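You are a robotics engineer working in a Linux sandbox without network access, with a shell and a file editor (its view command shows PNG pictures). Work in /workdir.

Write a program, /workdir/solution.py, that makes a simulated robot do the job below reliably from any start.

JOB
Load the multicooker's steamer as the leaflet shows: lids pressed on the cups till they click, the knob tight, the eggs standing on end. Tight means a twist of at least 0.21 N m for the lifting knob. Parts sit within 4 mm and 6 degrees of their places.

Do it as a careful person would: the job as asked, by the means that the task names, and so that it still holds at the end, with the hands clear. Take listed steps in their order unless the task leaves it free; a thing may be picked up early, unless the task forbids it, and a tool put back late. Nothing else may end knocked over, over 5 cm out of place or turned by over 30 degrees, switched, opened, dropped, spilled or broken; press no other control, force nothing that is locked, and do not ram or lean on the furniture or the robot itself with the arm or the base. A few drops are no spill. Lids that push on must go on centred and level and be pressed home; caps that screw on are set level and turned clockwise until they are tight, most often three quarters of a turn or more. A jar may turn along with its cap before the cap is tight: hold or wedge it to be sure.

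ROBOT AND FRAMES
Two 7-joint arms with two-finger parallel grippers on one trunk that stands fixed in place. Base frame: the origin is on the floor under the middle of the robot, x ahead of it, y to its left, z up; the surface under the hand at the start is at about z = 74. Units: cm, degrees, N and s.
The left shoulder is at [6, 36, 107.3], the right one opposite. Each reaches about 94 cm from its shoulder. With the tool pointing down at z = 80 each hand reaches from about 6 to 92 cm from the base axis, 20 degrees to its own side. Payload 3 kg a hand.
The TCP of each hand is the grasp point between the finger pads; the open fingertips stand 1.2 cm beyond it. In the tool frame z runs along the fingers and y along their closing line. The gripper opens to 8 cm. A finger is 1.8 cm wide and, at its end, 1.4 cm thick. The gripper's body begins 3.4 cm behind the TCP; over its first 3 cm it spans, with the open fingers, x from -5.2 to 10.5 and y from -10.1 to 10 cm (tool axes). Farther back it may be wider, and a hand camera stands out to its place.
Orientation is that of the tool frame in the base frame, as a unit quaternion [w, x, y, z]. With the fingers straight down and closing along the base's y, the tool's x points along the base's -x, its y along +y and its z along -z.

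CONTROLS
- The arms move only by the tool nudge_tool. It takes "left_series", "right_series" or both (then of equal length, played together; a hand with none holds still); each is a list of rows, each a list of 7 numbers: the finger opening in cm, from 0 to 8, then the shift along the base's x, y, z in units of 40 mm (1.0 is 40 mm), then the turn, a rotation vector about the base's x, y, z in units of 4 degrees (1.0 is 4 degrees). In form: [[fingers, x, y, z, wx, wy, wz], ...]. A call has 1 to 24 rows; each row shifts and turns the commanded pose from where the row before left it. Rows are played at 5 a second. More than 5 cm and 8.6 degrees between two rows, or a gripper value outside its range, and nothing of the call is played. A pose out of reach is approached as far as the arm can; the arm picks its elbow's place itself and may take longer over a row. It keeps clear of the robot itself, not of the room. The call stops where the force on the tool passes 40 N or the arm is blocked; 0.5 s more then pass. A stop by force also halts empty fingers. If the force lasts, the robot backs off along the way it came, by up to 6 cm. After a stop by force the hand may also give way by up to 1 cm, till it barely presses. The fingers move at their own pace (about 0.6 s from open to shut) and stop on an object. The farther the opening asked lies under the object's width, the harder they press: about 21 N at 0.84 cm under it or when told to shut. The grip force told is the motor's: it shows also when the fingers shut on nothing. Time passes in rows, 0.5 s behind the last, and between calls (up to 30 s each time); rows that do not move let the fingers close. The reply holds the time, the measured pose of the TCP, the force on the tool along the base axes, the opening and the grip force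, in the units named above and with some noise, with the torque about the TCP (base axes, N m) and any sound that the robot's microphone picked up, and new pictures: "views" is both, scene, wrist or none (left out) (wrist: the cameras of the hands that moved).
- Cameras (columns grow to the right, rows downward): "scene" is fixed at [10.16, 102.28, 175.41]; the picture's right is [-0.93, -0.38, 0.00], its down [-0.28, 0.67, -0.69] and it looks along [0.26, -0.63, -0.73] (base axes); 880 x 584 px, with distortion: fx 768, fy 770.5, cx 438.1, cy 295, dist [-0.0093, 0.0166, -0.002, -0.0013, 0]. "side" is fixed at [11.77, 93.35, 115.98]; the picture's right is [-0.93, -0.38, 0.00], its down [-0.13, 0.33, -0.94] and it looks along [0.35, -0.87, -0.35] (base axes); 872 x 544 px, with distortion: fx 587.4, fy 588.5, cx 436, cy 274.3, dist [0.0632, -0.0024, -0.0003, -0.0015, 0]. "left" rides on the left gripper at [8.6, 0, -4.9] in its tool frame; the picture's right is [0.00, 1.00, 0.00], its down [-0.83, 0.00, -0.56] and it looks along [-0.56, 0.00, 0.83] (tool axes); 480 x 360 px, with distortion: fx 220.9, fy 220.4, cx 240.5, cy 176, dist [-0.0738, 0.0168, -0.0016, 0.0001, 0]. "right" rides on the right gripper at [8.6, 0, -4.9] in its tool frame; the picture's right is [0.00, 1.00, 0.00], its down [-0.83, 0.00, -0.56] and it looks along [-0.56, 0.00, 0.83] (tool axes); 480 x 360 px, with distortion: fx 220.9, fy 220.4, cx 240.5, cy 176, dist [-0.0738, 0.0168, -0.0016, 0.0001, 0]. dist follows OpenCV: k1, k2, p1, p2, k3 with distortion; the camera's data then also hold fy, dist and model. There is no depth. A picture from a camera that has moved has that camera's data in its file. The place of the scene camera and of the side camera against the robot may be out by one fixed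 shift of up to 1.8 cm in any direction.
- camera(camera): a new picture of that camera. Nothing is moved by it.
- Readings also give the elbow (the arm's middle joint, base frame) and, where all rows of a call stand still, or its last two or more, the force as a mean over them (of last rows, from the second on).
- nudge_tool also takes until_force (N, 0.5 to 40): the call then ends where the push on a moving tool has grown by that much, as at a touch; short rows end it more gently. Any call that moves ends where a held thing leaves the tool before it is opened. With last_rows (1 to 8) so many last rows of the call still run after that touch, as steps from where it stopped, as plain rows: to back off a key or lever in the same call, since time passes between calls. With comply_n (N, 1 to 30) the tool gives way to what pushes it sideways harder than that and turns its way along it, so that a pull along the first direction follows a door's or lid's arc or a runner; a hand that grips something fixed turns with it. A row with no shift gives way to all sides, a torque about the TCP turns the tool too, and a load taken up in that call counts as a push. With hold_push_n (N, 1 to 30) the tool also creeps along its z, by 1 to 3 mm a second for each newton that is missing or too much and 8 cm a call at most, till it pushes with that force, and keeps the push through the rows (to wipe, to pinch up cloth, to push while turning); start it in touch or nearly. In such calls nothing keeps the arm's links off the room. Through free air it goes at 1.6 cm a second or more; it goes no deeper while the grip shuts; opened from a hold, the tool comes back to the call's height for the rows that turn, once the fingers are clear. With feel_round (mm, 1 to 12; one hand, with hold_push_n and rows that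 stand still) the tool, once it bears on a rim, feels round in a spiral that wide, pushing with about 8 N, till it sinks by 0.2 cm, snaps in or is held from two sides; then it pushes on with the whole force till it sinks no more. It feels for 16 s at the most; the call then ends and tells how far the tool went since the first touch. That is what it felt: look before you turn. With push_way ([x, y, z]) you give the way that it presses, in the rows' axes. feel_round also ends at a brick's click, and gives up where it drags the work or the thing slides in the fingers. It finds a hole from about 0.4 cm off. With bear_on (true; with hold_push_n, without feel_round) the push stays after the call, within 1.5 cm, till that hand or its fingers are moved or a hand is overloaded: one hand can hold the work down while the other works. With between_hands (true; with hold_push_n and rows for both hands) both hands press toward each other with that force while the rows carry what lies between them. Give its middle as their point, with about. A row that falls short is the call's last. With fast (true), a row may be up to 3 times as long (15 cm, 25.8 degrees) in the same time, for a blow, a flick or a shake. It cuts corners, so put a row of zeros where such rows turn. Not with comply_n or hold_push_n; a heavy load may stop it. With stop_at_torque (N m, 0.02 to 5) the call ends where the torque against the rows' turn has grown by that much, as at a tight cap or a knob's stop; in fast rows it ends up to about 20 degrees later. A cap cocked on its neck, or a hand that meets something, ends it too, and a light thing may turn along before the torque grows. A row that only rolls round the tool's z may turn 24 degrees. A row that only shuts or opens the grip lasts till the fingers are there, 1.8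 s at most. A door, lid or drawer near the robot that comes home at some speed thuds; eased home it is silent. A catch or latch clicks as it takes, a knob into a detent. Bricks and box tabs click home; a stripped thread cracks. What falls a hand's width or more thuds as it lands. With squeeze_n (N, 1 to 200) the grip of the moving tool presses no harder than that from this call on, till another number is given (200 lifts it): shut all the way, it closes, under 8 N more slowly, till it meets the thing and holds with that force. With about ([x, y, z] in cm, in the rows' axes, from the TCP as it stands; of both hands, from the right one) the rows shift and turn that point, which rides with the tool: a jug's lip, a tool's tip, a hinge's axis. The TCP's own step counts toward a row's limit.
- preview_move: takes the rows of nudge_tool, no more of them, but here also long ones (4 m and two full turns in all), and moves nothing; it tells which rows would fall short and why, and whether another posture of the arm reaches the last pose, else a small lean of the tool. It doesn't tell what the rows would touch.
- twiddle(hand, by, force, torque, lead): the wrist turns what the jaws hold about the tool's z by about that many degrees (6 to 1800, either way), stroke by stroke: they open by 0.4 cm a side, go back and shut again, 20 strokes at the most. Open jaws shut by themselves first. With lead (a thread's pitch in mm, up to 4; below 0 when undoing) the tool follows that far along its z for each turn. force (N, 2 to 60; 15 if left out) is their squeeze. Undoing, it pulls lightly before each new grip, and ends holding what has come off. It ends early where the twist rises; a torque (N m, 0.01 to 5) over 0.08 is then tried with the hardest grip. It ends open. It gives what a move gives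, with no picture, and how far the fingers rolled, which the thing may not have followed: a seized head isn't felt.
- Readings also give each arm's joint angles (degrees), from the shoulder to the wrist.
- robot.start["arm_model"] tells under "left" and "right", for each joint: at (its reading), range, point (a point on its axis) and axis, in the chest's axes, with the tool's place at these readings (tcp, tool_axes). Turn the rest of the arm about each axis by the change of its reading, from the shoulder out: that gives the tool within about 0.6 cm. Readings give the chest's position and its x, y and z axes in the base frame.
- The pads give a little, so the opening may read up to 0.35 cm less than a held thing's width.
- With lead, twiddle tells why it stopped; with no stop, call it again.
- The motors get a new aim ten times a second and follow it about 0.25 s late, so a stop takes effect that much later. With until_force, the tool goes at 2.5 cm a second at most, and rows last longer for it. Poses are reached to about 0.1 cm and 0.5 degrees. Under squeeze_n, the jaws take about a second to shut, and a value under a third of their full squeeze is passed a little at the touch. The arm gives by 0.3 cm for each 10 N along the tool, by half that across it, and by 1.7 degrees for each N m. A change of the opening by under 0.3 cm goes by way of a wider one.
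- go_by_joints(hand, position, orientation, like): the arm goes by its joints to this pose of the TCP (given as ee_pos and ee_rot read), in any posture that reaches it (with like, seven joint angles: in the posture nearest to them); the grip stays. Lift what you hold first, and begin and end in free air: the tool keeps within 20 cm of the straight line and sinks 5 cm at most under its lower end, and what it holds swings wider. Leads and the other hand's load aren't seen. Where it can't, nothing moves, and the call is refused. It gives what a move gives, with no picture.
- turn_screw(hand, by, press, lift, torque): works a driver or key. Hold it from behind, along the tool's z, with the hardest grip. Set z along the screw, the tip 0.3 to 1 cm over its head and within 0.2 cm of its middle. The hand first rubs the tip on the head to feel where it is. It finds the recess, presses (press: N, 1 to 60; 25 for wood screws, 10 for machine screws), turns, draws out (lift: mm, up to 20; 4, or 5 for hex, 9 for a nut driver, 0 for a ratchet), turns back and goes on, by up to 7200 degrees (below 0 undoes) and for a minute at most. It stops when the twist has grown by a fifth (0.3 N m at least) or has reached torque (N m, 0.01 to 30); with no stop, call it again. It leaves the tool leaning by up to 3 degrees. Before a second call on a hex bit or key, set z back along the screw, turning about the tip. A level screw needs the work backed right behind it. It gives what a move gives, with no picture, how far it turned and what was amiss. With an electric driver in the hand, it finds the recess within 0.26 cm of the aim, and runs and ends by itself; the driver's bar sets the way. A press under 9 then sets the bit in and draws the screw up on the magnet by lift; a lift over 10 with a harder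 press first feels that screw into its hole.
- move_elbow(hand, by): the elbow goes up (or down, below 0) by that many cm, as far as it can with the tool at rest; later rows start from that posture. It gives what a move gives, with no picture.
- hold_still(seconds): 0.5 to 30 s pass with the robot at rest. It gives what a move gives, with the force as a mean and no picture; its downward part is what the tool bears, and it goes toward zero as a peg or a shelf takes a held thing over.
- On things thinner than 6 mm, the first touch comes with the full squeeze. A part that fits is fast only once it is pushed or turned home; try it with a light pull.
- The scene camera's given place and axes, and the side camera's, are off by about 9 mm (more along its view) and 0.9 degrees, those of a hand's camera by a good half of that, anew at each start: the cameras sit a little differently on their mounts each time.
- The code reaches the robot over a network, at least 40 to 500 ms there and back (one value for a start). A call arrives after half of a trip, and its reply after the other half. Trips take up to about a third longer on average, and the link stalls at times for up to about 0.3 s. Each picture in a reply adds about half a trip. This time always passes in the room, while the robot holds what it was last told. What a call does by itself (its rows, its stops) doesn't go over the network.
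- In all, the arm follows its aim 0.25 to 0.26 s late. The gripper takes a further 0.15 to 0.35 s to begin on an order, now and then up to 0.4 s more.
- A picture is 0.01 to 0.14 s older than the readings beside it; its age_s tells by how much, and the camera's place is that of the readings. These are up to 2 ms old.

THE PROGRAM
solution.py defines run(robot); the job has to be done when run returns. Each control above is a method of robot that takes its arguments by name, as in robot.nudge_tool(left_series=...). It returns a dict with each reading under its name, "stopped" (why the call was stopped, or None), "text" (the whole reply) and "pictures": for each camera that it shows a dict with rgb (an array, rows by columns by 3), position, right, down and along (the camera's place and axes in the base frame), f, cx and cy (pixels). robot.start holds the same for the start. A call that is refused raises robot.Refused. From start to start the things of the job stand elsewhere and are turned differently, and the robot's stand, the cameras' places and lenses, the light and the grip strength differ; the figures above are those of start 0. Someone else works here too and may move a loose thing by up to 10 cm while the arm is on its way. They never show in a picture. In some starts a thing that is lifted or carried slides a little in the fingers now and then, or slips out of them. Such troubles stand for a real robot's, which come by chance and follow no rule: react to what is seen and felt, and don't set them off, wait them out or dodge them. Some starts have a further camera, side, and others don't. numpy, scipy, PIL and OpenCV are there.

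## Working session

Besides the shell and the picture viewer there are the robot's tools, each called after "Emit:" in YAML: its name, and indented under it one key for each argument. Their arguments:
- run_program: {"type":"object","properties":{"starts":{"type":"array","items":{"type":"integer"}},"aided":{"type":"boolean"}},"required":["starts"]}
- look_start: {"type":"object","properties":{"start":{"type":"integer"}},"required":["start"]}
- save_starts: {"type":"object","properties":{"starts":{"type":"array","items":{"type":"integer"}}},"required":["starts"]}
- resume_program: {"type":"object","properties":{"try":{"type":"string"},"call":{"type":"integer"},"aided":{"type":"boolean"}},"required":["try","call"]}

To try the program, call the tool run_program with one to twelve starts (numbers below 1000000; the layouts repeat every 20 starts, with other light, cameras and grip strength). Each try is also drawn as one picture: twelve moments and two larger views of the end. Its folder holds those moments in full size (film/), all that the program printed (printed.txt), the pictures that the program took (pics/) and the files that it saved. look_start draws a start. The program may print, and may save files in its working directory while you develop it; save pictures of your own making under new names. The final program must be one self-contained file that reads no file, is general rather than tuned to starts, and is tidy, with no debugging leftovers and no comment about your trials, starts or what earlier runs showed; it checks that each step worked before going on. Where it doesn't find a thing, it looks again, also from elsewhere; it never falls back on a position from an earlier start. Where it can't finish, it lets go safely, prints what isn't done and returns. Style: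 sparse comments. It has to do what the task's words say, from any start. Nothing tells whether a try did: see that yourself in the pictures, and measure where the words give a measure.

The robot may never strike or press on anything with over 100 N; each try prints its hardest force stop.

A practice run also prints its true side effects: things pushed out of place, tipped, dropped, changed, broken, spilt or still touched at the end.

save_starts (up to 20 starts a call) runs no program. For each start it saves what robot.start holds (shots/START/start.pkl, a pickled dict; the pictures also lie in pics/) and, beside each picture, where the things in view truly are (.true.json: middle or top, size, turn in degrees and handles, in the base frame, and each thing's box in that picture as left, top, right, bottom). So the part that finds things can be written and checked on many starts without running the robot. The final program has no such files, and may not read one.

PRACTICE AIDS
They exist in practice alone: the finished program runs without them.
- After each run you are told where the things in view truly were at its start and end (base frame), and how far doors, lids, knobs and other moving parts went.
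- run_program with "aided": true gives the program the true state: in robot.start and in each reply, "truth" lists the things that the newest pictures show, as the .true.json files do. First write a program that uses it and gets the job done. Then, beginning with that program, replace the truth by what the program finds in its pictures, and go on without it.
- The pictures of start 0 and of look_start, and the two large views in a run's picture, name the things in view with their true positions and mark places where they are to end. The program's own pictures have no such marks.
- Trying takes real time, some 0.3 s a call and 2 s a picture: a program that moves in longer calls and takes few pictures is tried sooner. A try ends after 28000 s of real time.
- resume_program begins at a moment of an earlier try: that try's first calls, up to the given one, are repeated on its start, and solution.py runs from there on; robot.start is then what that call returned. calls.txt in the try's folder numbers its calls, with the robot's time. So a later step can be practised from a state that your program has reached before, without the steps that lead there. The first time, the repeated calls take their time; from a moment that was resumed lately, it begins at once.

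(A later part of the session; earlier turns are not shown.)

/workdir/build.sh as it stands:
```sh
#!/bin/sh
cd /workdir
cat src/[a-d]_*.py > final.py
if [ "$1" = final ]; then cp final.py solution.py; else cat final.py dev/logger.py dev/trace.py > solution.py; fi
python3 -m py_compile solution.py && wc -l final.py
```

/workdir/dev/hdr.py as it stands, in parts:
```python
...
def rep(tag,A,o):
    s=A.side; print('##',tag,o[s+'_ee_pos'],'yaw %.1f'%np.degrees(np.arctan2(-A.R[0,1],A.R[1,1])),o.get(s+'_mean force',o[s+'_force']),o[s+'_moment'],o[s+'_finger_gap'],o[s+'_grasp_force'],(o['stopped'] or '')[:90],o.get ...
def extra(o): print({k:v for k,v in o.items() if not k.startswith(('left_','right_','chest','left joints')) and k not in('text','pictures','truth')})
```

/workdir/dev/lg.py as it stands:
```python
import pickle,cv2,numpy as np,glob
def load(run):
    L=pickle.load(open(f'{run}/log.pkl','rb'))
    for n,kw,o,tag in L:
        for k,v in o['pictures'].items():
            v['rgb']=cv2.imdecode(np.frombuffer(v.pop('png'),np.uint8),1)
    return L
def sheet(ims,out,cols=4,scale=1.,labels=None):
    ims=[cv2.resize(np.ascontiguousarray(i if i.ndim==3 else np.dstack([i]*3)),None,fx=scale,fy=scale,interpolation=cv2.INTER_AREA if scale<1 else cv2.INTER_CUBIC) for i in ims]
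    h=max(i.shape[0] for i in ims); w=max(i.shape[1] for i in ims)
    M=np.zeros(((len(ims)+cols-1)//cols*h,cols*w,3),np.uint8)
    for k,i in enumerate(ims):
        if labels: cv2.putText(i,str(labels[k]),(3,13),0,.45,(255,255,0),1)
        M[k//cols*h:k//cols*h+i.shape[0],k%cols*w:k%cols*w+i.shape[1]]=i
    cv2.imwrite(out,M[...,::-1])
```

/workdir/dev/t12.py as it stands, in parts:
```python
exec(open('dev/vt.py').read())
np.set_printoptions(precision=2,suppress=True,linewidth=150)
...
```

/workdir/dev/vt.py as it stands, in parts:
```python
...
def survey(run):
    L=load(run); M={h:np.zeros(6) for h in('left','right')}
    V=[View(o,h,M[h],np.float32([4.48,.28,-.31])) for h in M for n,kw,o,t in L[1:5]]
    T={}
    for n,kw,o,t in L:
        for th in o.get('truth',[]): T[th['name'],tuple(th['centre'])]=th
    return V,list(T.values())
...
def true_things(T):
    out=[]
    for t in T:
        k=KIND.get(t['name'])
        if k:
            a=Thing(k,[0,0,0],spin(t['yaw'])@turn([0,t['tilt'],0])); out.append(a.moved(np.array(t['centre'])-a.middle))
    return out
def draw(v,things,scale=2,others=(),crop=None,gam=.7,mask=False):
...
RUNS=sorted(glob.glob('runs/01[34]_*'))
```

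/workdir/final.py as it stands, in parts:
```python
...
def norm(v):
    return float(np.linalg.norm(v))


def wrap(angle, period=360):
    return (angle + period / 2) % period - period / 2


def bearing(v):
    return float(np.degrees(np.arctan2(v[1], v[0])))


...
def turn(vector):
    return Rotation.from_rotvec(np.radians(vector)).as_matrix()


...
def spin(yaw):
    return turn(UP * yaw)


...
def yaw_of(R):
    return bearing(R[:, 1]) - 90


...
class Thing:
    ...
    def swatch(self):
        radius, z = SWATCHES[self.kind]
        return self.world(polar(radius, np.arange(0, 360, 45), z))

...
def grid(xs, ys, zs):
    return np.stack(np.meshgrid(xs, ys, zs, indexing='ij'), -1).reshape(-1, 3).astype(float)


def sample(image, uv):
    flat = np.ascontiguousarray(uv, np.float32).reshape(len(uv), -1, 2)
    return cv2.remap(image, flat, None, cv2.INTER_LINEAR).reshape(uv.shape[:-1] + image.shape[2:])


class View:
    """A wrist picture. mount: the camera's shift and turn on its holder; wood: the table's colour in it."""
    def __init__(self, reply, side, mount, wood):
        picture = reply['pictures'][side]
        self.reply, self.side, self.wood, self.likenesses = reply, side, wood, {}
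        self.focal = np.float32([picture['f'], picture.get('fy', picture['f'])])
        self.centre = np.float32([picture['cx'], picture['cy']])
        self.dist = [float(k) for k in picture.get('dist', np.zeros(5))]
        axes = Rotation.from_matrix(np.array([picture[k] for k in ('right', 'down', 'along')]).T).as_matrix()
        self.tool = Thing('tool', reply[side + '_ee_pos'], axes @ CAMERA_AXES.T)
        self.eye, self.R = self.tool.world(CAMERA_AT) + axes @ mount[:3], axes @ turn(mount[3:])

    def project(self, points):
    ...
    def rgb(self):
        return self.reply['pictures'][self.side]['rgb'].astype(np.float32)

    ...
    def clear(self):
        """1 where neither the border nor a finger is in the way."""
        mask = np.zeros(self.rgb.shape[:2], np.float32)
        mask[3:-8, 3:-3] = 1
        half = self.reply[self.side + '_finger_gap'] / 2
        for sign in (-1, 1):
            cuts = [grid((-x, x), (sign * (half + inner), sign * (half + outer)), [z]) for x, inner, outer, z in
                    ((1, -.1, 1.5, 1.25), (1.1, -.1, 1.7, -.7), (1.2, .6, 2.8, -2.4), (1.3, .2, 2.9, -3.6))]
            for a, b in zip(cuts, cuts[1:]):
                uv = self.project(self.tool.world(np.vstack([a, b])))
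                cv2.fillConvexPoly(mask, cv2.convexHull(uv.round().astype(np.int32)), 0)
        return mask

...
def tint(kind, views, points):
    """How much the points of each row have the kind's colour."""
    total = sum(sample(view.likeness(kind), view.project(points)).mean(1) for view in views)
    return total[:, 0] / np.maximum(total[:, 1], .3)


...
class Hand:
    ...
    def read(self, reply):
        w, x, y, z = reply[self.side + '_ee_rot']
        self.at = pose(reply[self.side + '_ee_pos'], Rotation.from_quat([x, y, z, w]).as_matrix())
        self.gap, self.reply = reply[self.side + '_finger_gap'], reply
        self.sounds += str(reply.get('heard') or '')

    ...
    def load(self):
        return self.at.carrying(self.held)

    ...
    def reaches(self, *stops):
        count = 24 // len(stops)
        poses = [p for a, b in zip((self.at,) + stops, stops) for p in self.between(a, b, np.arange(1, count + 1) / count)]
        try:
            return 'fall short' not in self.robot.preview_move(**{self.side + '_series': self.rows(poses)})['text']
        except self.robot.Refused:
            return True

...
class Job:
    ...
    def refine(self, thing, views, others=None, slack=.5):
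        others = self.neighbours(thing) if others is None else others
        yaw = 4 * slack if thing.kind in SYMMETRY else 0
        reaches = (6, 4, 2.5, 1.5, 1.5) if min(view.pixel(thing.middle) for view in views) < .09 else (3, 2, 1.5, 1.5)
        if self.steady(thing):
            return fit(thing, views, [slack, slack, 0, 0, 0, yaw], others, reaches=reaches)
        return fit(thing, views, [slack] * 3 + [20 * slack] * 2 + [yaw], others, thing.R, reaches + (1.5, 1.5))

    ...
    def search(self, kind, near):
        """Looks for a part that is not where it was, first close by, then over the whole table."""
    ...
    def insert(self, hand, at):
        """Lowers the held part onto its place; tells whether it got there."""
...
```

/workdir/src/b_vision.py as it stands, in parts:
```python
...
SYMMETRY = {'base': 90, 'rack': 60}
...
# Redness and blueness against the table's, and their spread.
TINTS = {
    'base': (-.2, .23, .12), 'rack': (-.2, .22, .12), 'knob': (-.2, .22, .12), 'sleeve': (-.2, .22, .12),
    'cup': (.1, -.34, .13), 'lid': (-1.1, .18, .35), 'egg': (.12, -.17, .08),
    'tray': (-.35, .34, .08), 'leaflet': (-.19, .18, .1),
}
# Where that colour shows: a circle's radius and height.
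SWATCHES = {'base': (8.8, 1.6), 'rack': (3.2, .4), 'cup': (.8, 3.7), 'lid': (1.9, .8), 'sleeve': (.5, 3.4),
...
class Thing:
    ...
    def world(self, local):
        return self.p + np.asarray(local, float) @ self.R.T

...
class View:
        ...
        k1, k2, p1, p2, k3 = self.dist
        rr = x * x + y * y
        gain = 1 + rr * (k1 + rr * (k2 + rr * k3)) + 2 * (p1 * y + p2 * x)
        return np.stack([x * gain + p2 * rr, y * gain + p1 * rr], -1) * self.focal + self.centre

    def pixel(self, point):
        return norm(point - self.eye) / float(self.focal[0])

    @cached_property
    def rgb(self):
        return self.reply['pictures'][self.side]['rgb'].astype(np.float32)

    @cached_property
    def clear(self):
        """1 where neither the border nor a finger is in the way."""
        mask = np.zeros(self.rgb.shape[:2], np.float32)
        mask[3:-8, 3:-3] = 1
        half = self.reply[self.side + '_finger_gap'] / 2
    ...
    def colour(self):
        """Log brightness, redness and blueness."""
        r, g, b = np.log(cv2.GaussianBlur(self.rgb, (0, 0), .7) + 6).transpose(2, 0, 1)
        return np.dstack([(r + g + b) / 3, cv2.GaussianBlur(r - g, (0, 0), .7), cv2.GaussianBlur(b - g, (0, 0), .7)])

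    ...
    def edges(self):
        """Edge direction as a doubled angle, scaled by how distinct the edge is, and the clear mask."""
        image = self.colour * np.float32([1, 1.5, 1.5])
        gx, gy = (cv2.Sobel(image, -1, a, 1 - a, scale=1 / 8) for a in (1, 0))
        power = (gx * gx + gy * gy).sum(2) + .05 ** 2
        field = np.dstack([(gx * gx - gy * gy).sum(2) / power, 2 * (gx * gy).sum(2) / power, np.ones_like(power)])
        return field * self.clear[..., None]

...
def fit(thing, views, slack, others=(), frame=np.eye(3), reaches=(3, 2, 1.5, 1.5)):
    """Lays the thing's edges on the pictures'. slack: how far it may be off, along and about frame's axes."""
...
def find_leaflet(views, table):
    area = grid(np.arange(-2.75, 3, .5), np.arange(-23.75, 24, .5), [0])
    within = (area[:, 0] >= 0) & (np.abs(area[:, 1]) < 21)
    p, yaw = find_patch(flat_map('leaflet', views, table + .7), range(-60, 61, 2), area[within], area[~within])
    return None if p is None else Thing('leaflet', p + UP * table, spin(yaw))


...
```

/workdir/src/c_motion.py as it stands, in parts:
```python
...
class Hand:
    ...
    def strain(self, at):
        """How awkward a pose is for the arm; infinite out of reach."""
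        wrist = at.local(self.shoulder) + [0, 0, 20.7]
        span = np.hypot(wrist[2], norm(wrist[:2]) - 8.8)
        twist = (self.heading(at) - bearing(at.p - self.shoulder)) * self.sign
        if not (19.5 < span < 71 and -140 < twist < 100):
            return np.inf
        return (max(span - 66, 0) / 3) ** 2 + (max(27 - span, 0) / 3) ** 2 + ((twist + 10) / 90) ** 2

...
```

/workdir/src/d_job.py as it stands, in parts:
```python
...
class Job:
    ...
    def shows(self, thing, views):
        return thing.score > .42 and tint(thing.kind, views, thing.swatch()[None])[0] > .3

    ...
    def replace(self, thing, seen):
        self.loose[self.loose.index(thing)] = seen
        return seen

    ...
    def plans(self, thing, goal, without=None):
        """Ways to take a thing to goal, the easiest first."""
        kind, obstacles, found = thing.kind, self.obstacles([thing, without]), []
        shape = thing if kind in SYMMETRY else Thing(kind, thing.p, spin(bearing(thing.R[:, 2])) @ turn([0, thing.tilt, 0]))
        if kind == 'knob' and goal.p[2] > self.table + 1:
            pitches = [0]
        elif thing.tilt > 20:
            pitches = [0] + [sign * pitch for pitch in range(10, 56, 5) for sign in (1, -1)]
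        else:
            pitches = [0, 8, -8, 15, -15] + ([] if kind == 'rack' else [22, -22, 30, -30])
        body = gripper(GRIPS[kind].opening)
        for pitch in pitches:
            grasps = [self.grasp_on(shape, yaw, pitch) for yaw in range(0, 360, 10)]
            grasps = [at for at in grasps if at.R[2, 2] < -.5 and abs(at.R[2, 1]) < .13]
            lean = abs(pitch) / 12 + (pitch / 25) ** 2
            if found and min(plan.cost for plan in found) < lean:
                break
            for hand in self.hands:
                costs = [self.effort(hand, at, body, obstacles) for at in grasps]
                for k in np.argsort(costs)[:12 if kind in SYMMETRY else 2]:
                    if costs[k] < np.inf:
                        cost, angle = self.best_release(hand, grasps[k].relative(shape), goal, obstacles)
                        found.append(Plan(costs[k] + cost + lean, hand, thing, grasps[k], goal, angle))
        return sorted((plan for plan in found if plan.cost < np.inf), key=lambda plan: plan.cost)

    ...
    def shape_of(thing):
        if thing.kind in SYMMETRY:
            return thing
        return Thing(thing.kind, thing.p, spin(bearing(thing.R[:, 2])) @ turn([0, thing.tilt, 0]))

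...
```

```bash
cd /workdir && cat > dev/full.py <<'EOF'
import sys,time,re; sys.path.insert(0,'dev')
from lg import *
exec(open('final.py').read())
np.set_printoptions(precision=2, suppress=True, linewidth=170)
_src=open('dev/vt.py').read()
exec(_src[_src.index('KIND='):])
class Fake:
    Refused=KeyError
    def __init__(s,start): s.start=start
    def preview_move(s,**k): return {'text':'ok'}
def setup(run):
    L=load(run); job=Job(Fake(L[0][2]))
    t=open(run+'/trace.txt').read()
    m=re.search(r'calibrate\(\) -> None.*\[([^\[\]]*)\] \[([^\[\]]*)\]',t)
    if m:
        for h,g in zip(job.hands,m.groups()): h.mount=np.array(g.split(),float)
    area = grid(np.arange(30, 70), np.arange(-35, 45), [74])
    V=[View(o,h.side,h.mount,h.wood) for n,kw,o,tg in L[1:8] if len(o['pictures'])==2 for h in job.hands]
    for hand in job.hands:
        hand.wood = np.median(np.vstack([sample(v.colour, v.project(area))[sample(v.clear, v.project(area)) > .99] for v in V if v.side == hand.side]), 0)
    def view(k):
        o=L[k][2]; h=[h for h in job.hands if h.side in o['pictures']][0]
        return View(o,h.side,h.mount,h.wood)
    return L,job,view
def calls(L,a,b):
    for k in range(a,min(b,len(L))):
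        n,kw,o,tag=L[k]
        side='left' if 'left_series' in kw or kw.get('hand')=='left' else 'right'
        if n=='preview_move': print(k,n,o['text'][:150]); continue
        rows=np.array(kw.get(side+'_series',[[0]*7]))
        w,x,y,z=o[side+'_ee_rot']; R=Rotation.from_quat([x,y,z,w]).as_matrix()
        print(k,'%.0fs'%o['clock'],n[:5],side[0],len(rows),'g%.1f'%rows[-1,0],rows[:,1:4].sum(0)*4,{a:b for a,b in kw.items() if 'series' not in a and a!='hand'},'->',np.array(o[side+'_ee_pos']),'y%.1f'%wrap(yaw_of(R)),'gap',o[side+'_finger_gap'],'F',np.array(o.get(side+'_mean force',o[side+'_force'])),(o['stopped'] or '')[:60],o.get('heard') or '')
EOF
cat > dev/t13.py <<'EOF'
exec(open('dev/full.py').read())
L,job,view=setup('runs/016_start2')
calls(L,7,34)
v=view(32); t=Thing('cup',[31.95,32.68,74.03]); job.table=74.03
s=job.refine(t,[v],[]); print(s.p,s.score,tint('cup',[v],s.swatch()[None]), sample(v.colour,v.project(s.swatch()))-v.wood)
sheet([draw(v,[s],2,mask=True)],'view/a.png',1)
EOF
python3 dev/t13.py
```

```text
7 33s nudge r 22 g8.0 [-27.94 -43.92  -1.58] {} -> [ 32.11 -58.04 104.37] y-39.5 gap 8.02 F [-1.2 -0.1  0.7]  
8 38s nudge l 20 g8.0 [-17.32 -33.04 -18.6 ] {} -> [42.79  9.03 87.35] y-84.2 gap 8.02 F [0.3 0.1 0.3]  
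9 39s nudge l 1 g8.0 [0. 0. 0.] {'views': 'wrist'} -> [42.79  9.05 87.35] y-84.2 gap 8.02 F [0.43 0.04 0.13]  
10 43s nudge l 13 g8.0 [1.13 1.04 0.54] {} -> [43.96 10.04 87.96] y-34.5 gap 8.02 F [-0.1  0.4 -0.3]  
11 44s nudge l 1 g8.0 [0. 0. 0.] {'views': 'wrist'} -> [43.95 10.04 87.96] y-34.5 gap 8.02 F [-0.15  0.12 -0.1 ]  
12 48s nudge l 13 g8.0 [ 0.58  1.57 -0.64] {} -> [44.4  11.64 87.35] y15.6 gap 8.02 F [-0.5  0.2  0.6]  
13 49s nudge l 1 g8.0 [0. 0. 0.] {'views': 'wrist'} -> [44.41 11.64 87.35] y15.6 gap 8.02 F [-0.11  0.05  0.15]  
14 53s nudge l 16 g8.0 [ 9.42 -6.71 -1.05] {} -> [53.76  4.84 86.36] y-14.3 gap 8.02 F [-0.5  0.  -0.3]  
15 54s nudge l 1 g8.0 [0. 0. 0.] {'views': 'wrist'} -> [53.76  4.84 86.37] y-14.3 gap 8.02 F [-0.01 -0.19  0.13]  
16 58s nudge l 11 g8.0 [-1.71 -2.29  1.  ] {} -> [52.14  2.67 87.34] y-54.4 gap 8.02 F [-0.2 -0.6 -0.3]  
17 60s nudge l 1 g8.0 [0. 0. 0.] {'views': 'wrist'} -> [52.14  2.68 87.32] y-54.4 gap 8.02 F [ 0.19 -0.07  0.28]  
18 66s nudge l 24 g8.0 [-19.46  54.4   16.68] {} -> [ 32.71  57.   104.02] y37.9 gap 8.02 F [-0.5  0.  -0.3]  
19 67s nudge l 3 g8.0 [-0.68  0.92  0.3 ] {} -> [ 32.08  57.95 104.27] y39.8 gap 8.02 F [-0.6 -0.7 -0.8]  
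20 73s nudge r 24 g8.0 [ 12.91  57.21 -16.92] {} -> [45.13 -0.61 87.44] y-6.8 gap 8.02 F [-0.1  0.2  0. ]  
21 74s nudge r 2 g8.0 [ 0.06  0.27 -0.08] {} -> [45.14 -0.43 87.35] y-6.2 gap 8.02 F [ 0.6 -0.1  0. ]  
22 75s nudge r 1 g8.0 [0. 0. 0.] {'views': 'wrist'} -> [45.15 -0.43 87.35] y-6.3 gap 8.02 F [-0.15  0.08 -0.14]  
23 79s nudge r 13 g8.0 [-0.92  1.27  0.59] {} -> [44.13  0.74 87.92] y44.0 gap 8.02 F [0.6 0.4 0.6]  
24 80s nudge r 1 g8.0 [0. 0. 0.] {'views': 'wrist'} -> [44.13  0.74 87.92] y44.0 gap 8.02 F [-0.12 -0.16 -0.1 ]  
25 84s nudge r 13 g8.0 [-1.26  1.   -0.55] {} -> [42.86  1.78 87.41] y93.9 gap 8.02 F [0.  0.1 1.1]  
26 85s nudge r 1 g8.0 [0. 0. 0.] {'views': 'wrist'} -> [42.86  1.79 87.41] y93.9 gap 8.02 F [-0.19 -0.09  0.08]  
27 90s nudge r 16 g8.0 [ 8.44  7.71 -1.05] {} -> [51.38  9.43 86.32] y64.0 gap 8.02 F [-0.1  0.   0.6]  
28 90s nudge r 1 g8.0 [0. 0. 0.] {'views': 'wrist'} -> [51.37  9.43 86.34] y64.0 gap 8.02 F [-0.11  0.08  0.1 ]  
29 preview_move every row is in reach
30 114s nudge r 1 g8.0 [0. 0. 0.] {} -> [51.37  9.43 86.33] y64.0 gap 8.02 F [ 0.12 -0.04 -0.12]  
31 118s nudge r 14 g7.4 [-19.42  23.25  -1.6 ] {} -> [31.98 32.68 84.66] y79.9 gap 7.39 F [ 0.2  1.1 -0.2]  
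32 119s nudge r 1 g7.4 [0. 0. 0.] {'views': 'wrist'} -> [31.98 32.68 84.66] y79.9 gap 7.39 F [-0.13  0.05  0.04]  
33 120s nudge r 1 g7.4 [0. 0. 0.] {} -> [31.98 32.68 84.66] y79.9 gap 7.39 F [-0.09 -0.11 -0.27]  
[31.88 32.54 74.03] 0.7234965861919733 [0.11] [[-1.24  0.26 -0.58]
 [-1.33  0.28 -0.53]
 [-1.29  0.26 -0.57]
 [-1.18  0.22 -0.59]
 [-1.07  0.21 -0.53]
 [-1.09  0.2  -0.59]
 [-1.18  0.23 -0.62]
 [-1.24  0.23 -0.64]]
```

View /workdir/view/a.png

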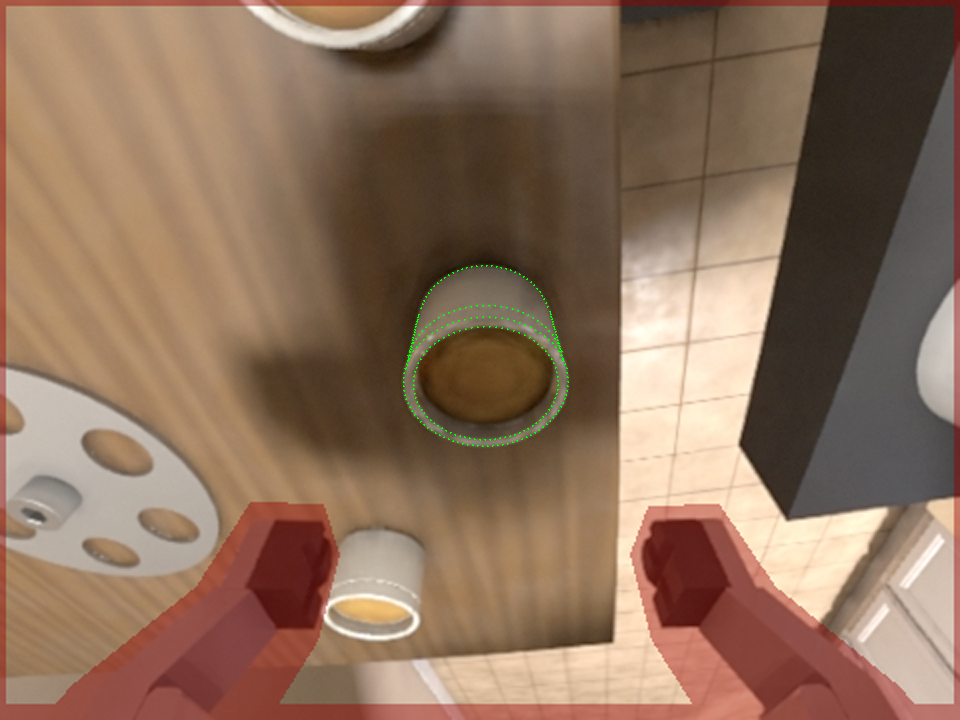

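```bash
cd /workdir && cat > dev/t14.py <<'EOF'
exec(open('dev/full.py').read())
L,job,view=setup('runs/016_start2')
v=view(32)
area = grid(np.arange(30, 70), np.arange(-35, 45), [74])
V=[View(o,'right',job.hands[1].mount,job.hands[1].wood) for n,kw,o,tg in L[1:8] if len(o['pictures'])==2]
for off in (6,14,25,40):
    def col(rgb):
        r,g,b=np.log(rgb+off).T; return np.array([(r+g+b)/3,r-g,b-g]).T
    wood=np.median(np.vstack([col(sample(u.rgb,u.project(area))[sample(u.clear,u.project(area))>.99]) for u in V]),0)
    print(off,wood)
    for name,(x,y) in dict(pud=(243,187),pudlit=(186,305),shadow=(240,85),shadow2=(170,190),lit=(60,100),cupwall=(243,143),cuplit=(188,280),rack=(30,250),glare=(290,290)).items():
        print('  ',name,col(v.rgb[y-2:y+3,x-2:x+3].mean((0,1)))-wood,end='')
    print()
EOF
python3 dev/t14.py; ls runs
```

```text
6 [ 4.87  0.25 -0.28]
   pud [-1.14  0.23 -0.58]   pudlit [ 0.13  0.07 -0.41]   shadow [-1.45  0.14 -0.2 ]   shadow2 [-1.27  0.13 -0.17]   lit [-0.1   0.04 -0.08]   cupwall [-0.54 -0.09  0.09]   cuplit [ 0.18 -0.16  0.15]   rack [-0.02 -0.2   0.22]   glare [-0.33  0.06 -0.1 ]
14 [ 4.93  0.24 -0.26]
   pud [-1.    0.19 -0.42]   pudlit [ 0.13  0.07 -0.39]   shadow [-1.27  0.09 -0.1 ]   shadow2 [-1.13  0.08 -0.09]   lit [-0.09  0.04 -0.08]   cupwall [-0.5  -0.09  0.09]   cuplit [ 0.17 -0.15  0.13]   rack [-0.02 -0.19  0.21]   glare [-0.31  0.05 -0.08]
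25 [ 5.01  0.22 -0.24]
   pud [-0.87  0.15 -0.3 ]   pudlit [ 0.12  0.07 -0.36]   shadow [-1.09  0.04 -0.04]   shadow2 [-0.98  0.05 -0.04]   lit [-0.08  0.04 -0.07]   cupwall [-0.46 -0.09  0.08]   cuplit [ 0.16 -0.14  0.11]   rack [-0.02 -0.17  0.19]   glare [-0.28  0.05 -0.07]
40 [ 5.11  0.2  -0.21]
   pud [-0.74  0.11 -0.2 ]   pudlit [ 0.11  0.08 -0.33]   shadow [-0.92  0.01  0.  ]   shadow2 [-0.84  0.02 -0.  ]   lit [-0.07  0.04 -0.07]   cupwall [-0.41 -0.09  0.08]   cuplit [ 0.14 -0.12  0.1 ]   rack [-0.02 -0.15  0.16]   glare [-0.25  0.04 -0.06]
002_start8
003_start0
004_start0
005_start0
006_start0
007_start0
008_start0
009_start0
010_start0
011_start0
012_start0
013_start0
013_start1
013_start2
013_start3
013_start4
013_start5
013_start6
013_start7
013_start8
013_start9
014_start10
014_start12
014_start13
014_start15
014_start17
014_start31
015_start2
016_start2
```

```bash
cd /workdir && python3 - <<'EOF'
s=open('src/b_vision.py').read()
old=s[s.index("        r, g, b = np.log(cv2.GaussianBlur(self.rgb, (0, 0), .7) + 6)"):s.index("    @cached_property\n    def edges")]
new='''        light = np.log(cv2.GaussianBlur(self.rgb, (0, 0), .7) + 6).mean(2)
        r, g, b = np.log(cv2.GaussianBlur(self.rgb, (0, 0), 1) + 25).transpose(2, 0, 1)
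        return np.dstack([light, r - g, b - g])

'''
s=s.replace(old,new).replace("np.float32([1, 1.5, 1.5])","np.float32([1, 2, 2])")
open('src/b_vision.py','w').write(s)
EOF
./build.sh; cat > dev/t15.py <<'EOF'
exec(open('dev/vt.py').read())
np.set_printoptions(precision=2, suppress=True, linewidth=170)
from collections import defaultdict
D=defaultdict(list)
area = grid(np.arange(30, 70), np.arange(-35, 45), [74])
for run in RUNS:
    V,T=survey(run); TT=true_things(T)
    for side in ('left','right'):
        W=[v for v in V if v.side==side]
        wood=np.median(np.vstack([sample(v.colour, v.project(area))[sample(v.clear, v.project(area)) > .99] for v in W]), 0)
        D['wood'].append(wood)
        for v in W:
            v.wood=wood
            a=v.project(area[::7]); D['table']+=list((sample(v.colour,a)-wood)[sample(v.clear,a)>.99][::10])
            for t in TT:
                uv=v.project(t.swatch())
                if sample(v.clear,uv).min()>.99 and norm(t.p-v.eye)<50:
                    f=fit(t,[v],[.5,.5,0,0,0,0]); uv=v.project(f.swatch())
                    D[t.kind].append(np.median(sample(v.colour,uv),0)-wood)
            # tray / leaflet via old finder positions
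        tr=[t for t in TT if t.kind=='egg' and t.p[2]>74.4]
        if len(tr)>=5:
            c=np.mean([t.p for t in tr],0); R=tr[0].R
            for v in W:
                P=c*[1,1,0]+[0,0,76]+np.array([[3.4,0,0],[-3.4,0,0],[0,0,0]])@R.T
                uv=v.project(P)
                if sample(v.clear,uv).min()>.99 and len(tr)==6: D['tray']+=list(sample(v.colour,uv)-wood)
        lf=find_leaflet(W,74)
        if lf:
            P=lf.world(grid([1.5],np.arange(-18,19,6),[2.5]))
            for v in W:
                uv=v.project(P); D['leaflet']+=list((sample(v.colour,uv)-wood)[sample(v.clear,uv)>.99])
for k,a in D.items():
    a=np.array(a); print(k,len(a),*np.percentile(a,[5,25,50,75,95],axis=0).T)
EOF
python3 dev/t15.py
```

```text
1223 final.py
wood 32 [4.35 4.41 4.48 4.61 4.72] [0.19 0.21 0.23 0.25 0.27] [-0.27 -0.26 -0.24 -0.23 -0.21]
table 3336 [-0.55 -0.15  0.    0.17  0.64] [-0.28 -0.07  0.    0.03  0.06] [-0.1  -0.05 -0.    0.08  0.22]
cup 137 [-0.49 -0.03  0.2   0.3   0.39] [0.06 0.08 0.1  0.12 0.15] [-0.33 -0.3  -0.27 -0.25 -0.21]
sleeve 39 [-1.83 -1.43 -1.3  -1.16 -0.63] [-0.16 -0.12 -0.09 -0.07 -0.05] [0.06 0.1  0.12 0.14 0.19]
rack 40 [0.18 0.43 0.56 0.69 0.9 ] [-0.23 -0.18 -0.17 -0.15 -0.11] [0.11 0.16 0.18 0.19 0.23]
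base 32 [0.32 0.54 0.63 0.72 0.91] [-0.21 -0.17 -0.16 -0.15 -0.13] [0.13 0.16 0.17 0.19 0.21]
lid 112 [-0.31  0.05  0.13  0.18  0.24] [-0.99 -0.95 -0.91 -0.86 -0.76] [0.1  0.12 0.13 0.14 0.16]
egg 317 [-0.46 -0.15  0.07  0.2   0.32] [0.08 0.1  0.11 0.12 0.14] [-0.16 -0.14 -0.13 -0.12 -0.08]
tray 120 [-0.25  0.16  0.43  0.5   0.63] [-0.32 -0.31 -0.29 -0.24  0.02] [0.01 0.21 0.26 0.28 0.29]
leaflet 347 [0.07 0.44 0.69 0.76 0.81] [-0.2  -0.18 -0.16 -0.16  0.  ] [0.01 0.13 0.14 0.16 0.17]
```

```bash
cd /workdir && python3 - <<'EOF'
s=open('src/b_vision.py').read()
a=s.index("TINTS = {"); b=s.index("# Where that colour shows")
s=s[:a]+'''TINTS = {
    'base': (-.16, .17, .1), 'rack': (-.16, .17, .1), 'knob': (-.16, .17, .1), 'sleeve': (-.14, .15, .1),
    'cup': (.11, -.29, .11), 'lid': (-.8, .13, .3), 'egg': (.11, -.13, .07),
    'tray': (-.3, .27, .07), 'leaflet': (-.16, .15, .08),
}
'''+s[b:]
open('src/b_vision.py','w').write(s)
s=open('src/d_job.py').read()
s=s.replace("        return thing.score > .42 and tint(thing.kind, views, thing.swatch()[None])[0] > .3",
"""        colour = tint(thing.kind, views, thing.swatch()[None])[0]
        return thing.score > .42 and colour > .3 or thing.score > .6 and colour > .05""")
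s=s.replace("""        shape = thing if kind in SYMMETRY else Thing(kind, thing.p, spin(bearing(thing.R[:, 2])) @ turn([0, thing.tilt, 0]))
""","""        shape = self.shape_of(thing)
""")
open('src/d_job.py','w').write(s)
s=open('src/c_motion.py').read()
s=s.replace("""        return (max(span - 66, 0) / 3) ** 2 + (max(27 - span, 0) / 3) ** 2 + ((twist + 10) / 90) ** 2""",
"""        across = max(-self.sign * at.p[1], 0)
        return (max(span - 66, 27 - span, 0) / 3) ** 2 + ((twist + 10) / 90) ** 2 + (across / 20) ** 2""")
open('src/c_motion.py','w').write(s)
EOF
./build.sh
```

```text
1225 final.py
```

Emit:
run_program:
  starts: [2]
  aided: true

```text
start 2: the program ran to its end; ended at 1208 s after 468 calls; force stops 0; side effects: none; picture: runs/017_start2/film.png
truly, at the start (base frame, cm): steamer base middle [49.6, 5.9, 79.7], turned -90.0 degrees; pudding cup middle [40.8, 47.6, 76.1], turned 49.0 degrees; pudding cup middle [31.9, 32.6, 76.1], turned 89.0 degrees; pudding cup middle [33.5, 7.9, 76.1], turned 120.0 degrees; pudding cup middle [33.0, 20.3, 76.1], turned -86.0 degrees; spacer sleeve middle [52.0, 19.3, 77.4], turned 33.0 degrees; egg rack middle [57.5, 38.9, 75.0], turned 81.0 degrees; brown egg middle [52.9, -17.7, 77.5], turned -59.0 degrees; brown egg middle [56.3, -23.5, 77.5], turned -59.0 degrees; brown egg middle [59.8, -29.4, 77.5], turned -59.0 degrees; brown egg middle [58.7, -14.2, 77.5], turned -59.0 degrees; brown egg middle [62.2, -20.1, 77.5], turned -59.0 degrees; brown egg middle [65.7, -25.9, 77.5], turned -59.0 degrees; cup lid middle [29.3, -3.8, 75.1], turned -139.0 degrees; cup lid middle [32.3, -16.2, 75.1], turned -72.0 degrees; cup lid middle [40.7, -9.5, 75.1], turned 0.0 degrees
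truly, at the end (base frame, cm): steamer base middle [49.4, 6.0, 79.7], turned -91.0 degrees; pudding cup middle [45.6, 10.1, 76.5], turned 28.0 degrees; pudding cup middle [45.4, 2.0, 76.5], turned 9.0 degrees; pudding cup middle [53.5, 9.9, 76.5], turned 118.0 degrees; pudding cup middle [53.4, 2.1, 76.5], turned -56.0 degrees; spacer sleeve middle [49.4, 6.1, 79.0], turned 25.0 degrees; egg rack middle [49.5, 6.0, 83.4], turned 25.0 degrees; brown egg middle [50.0, 12.2, 84.2], turned -66.0 degrees; brown egg middle [54.6, 2.5, 84.2], turned 68.0 degrees; brown egg middle [44.3, 9.6, 84.2], turned -86.0 degrees; brown egg middle [55.1, 8.6, 84.2], turned 35.0 degrees; brown egg middle [48.9, -0.1, 84.2], turned 14.0 degrees; brown egg middle [43.9, 3.4, 84.2], turned -56.0 degrees; cup lid middle [53.5, 9.9, 79.2], turned -49.0 degrees; cup lid middle [45.6, 10.1, 79.2], turned -12.0 degrees; cup lid middle [53.4, 2.1, 79.2], turned -3.0 degrees
Trying again: the cup did not go into its place.
Trying again: the sleeve slipped out of the fingers.
```

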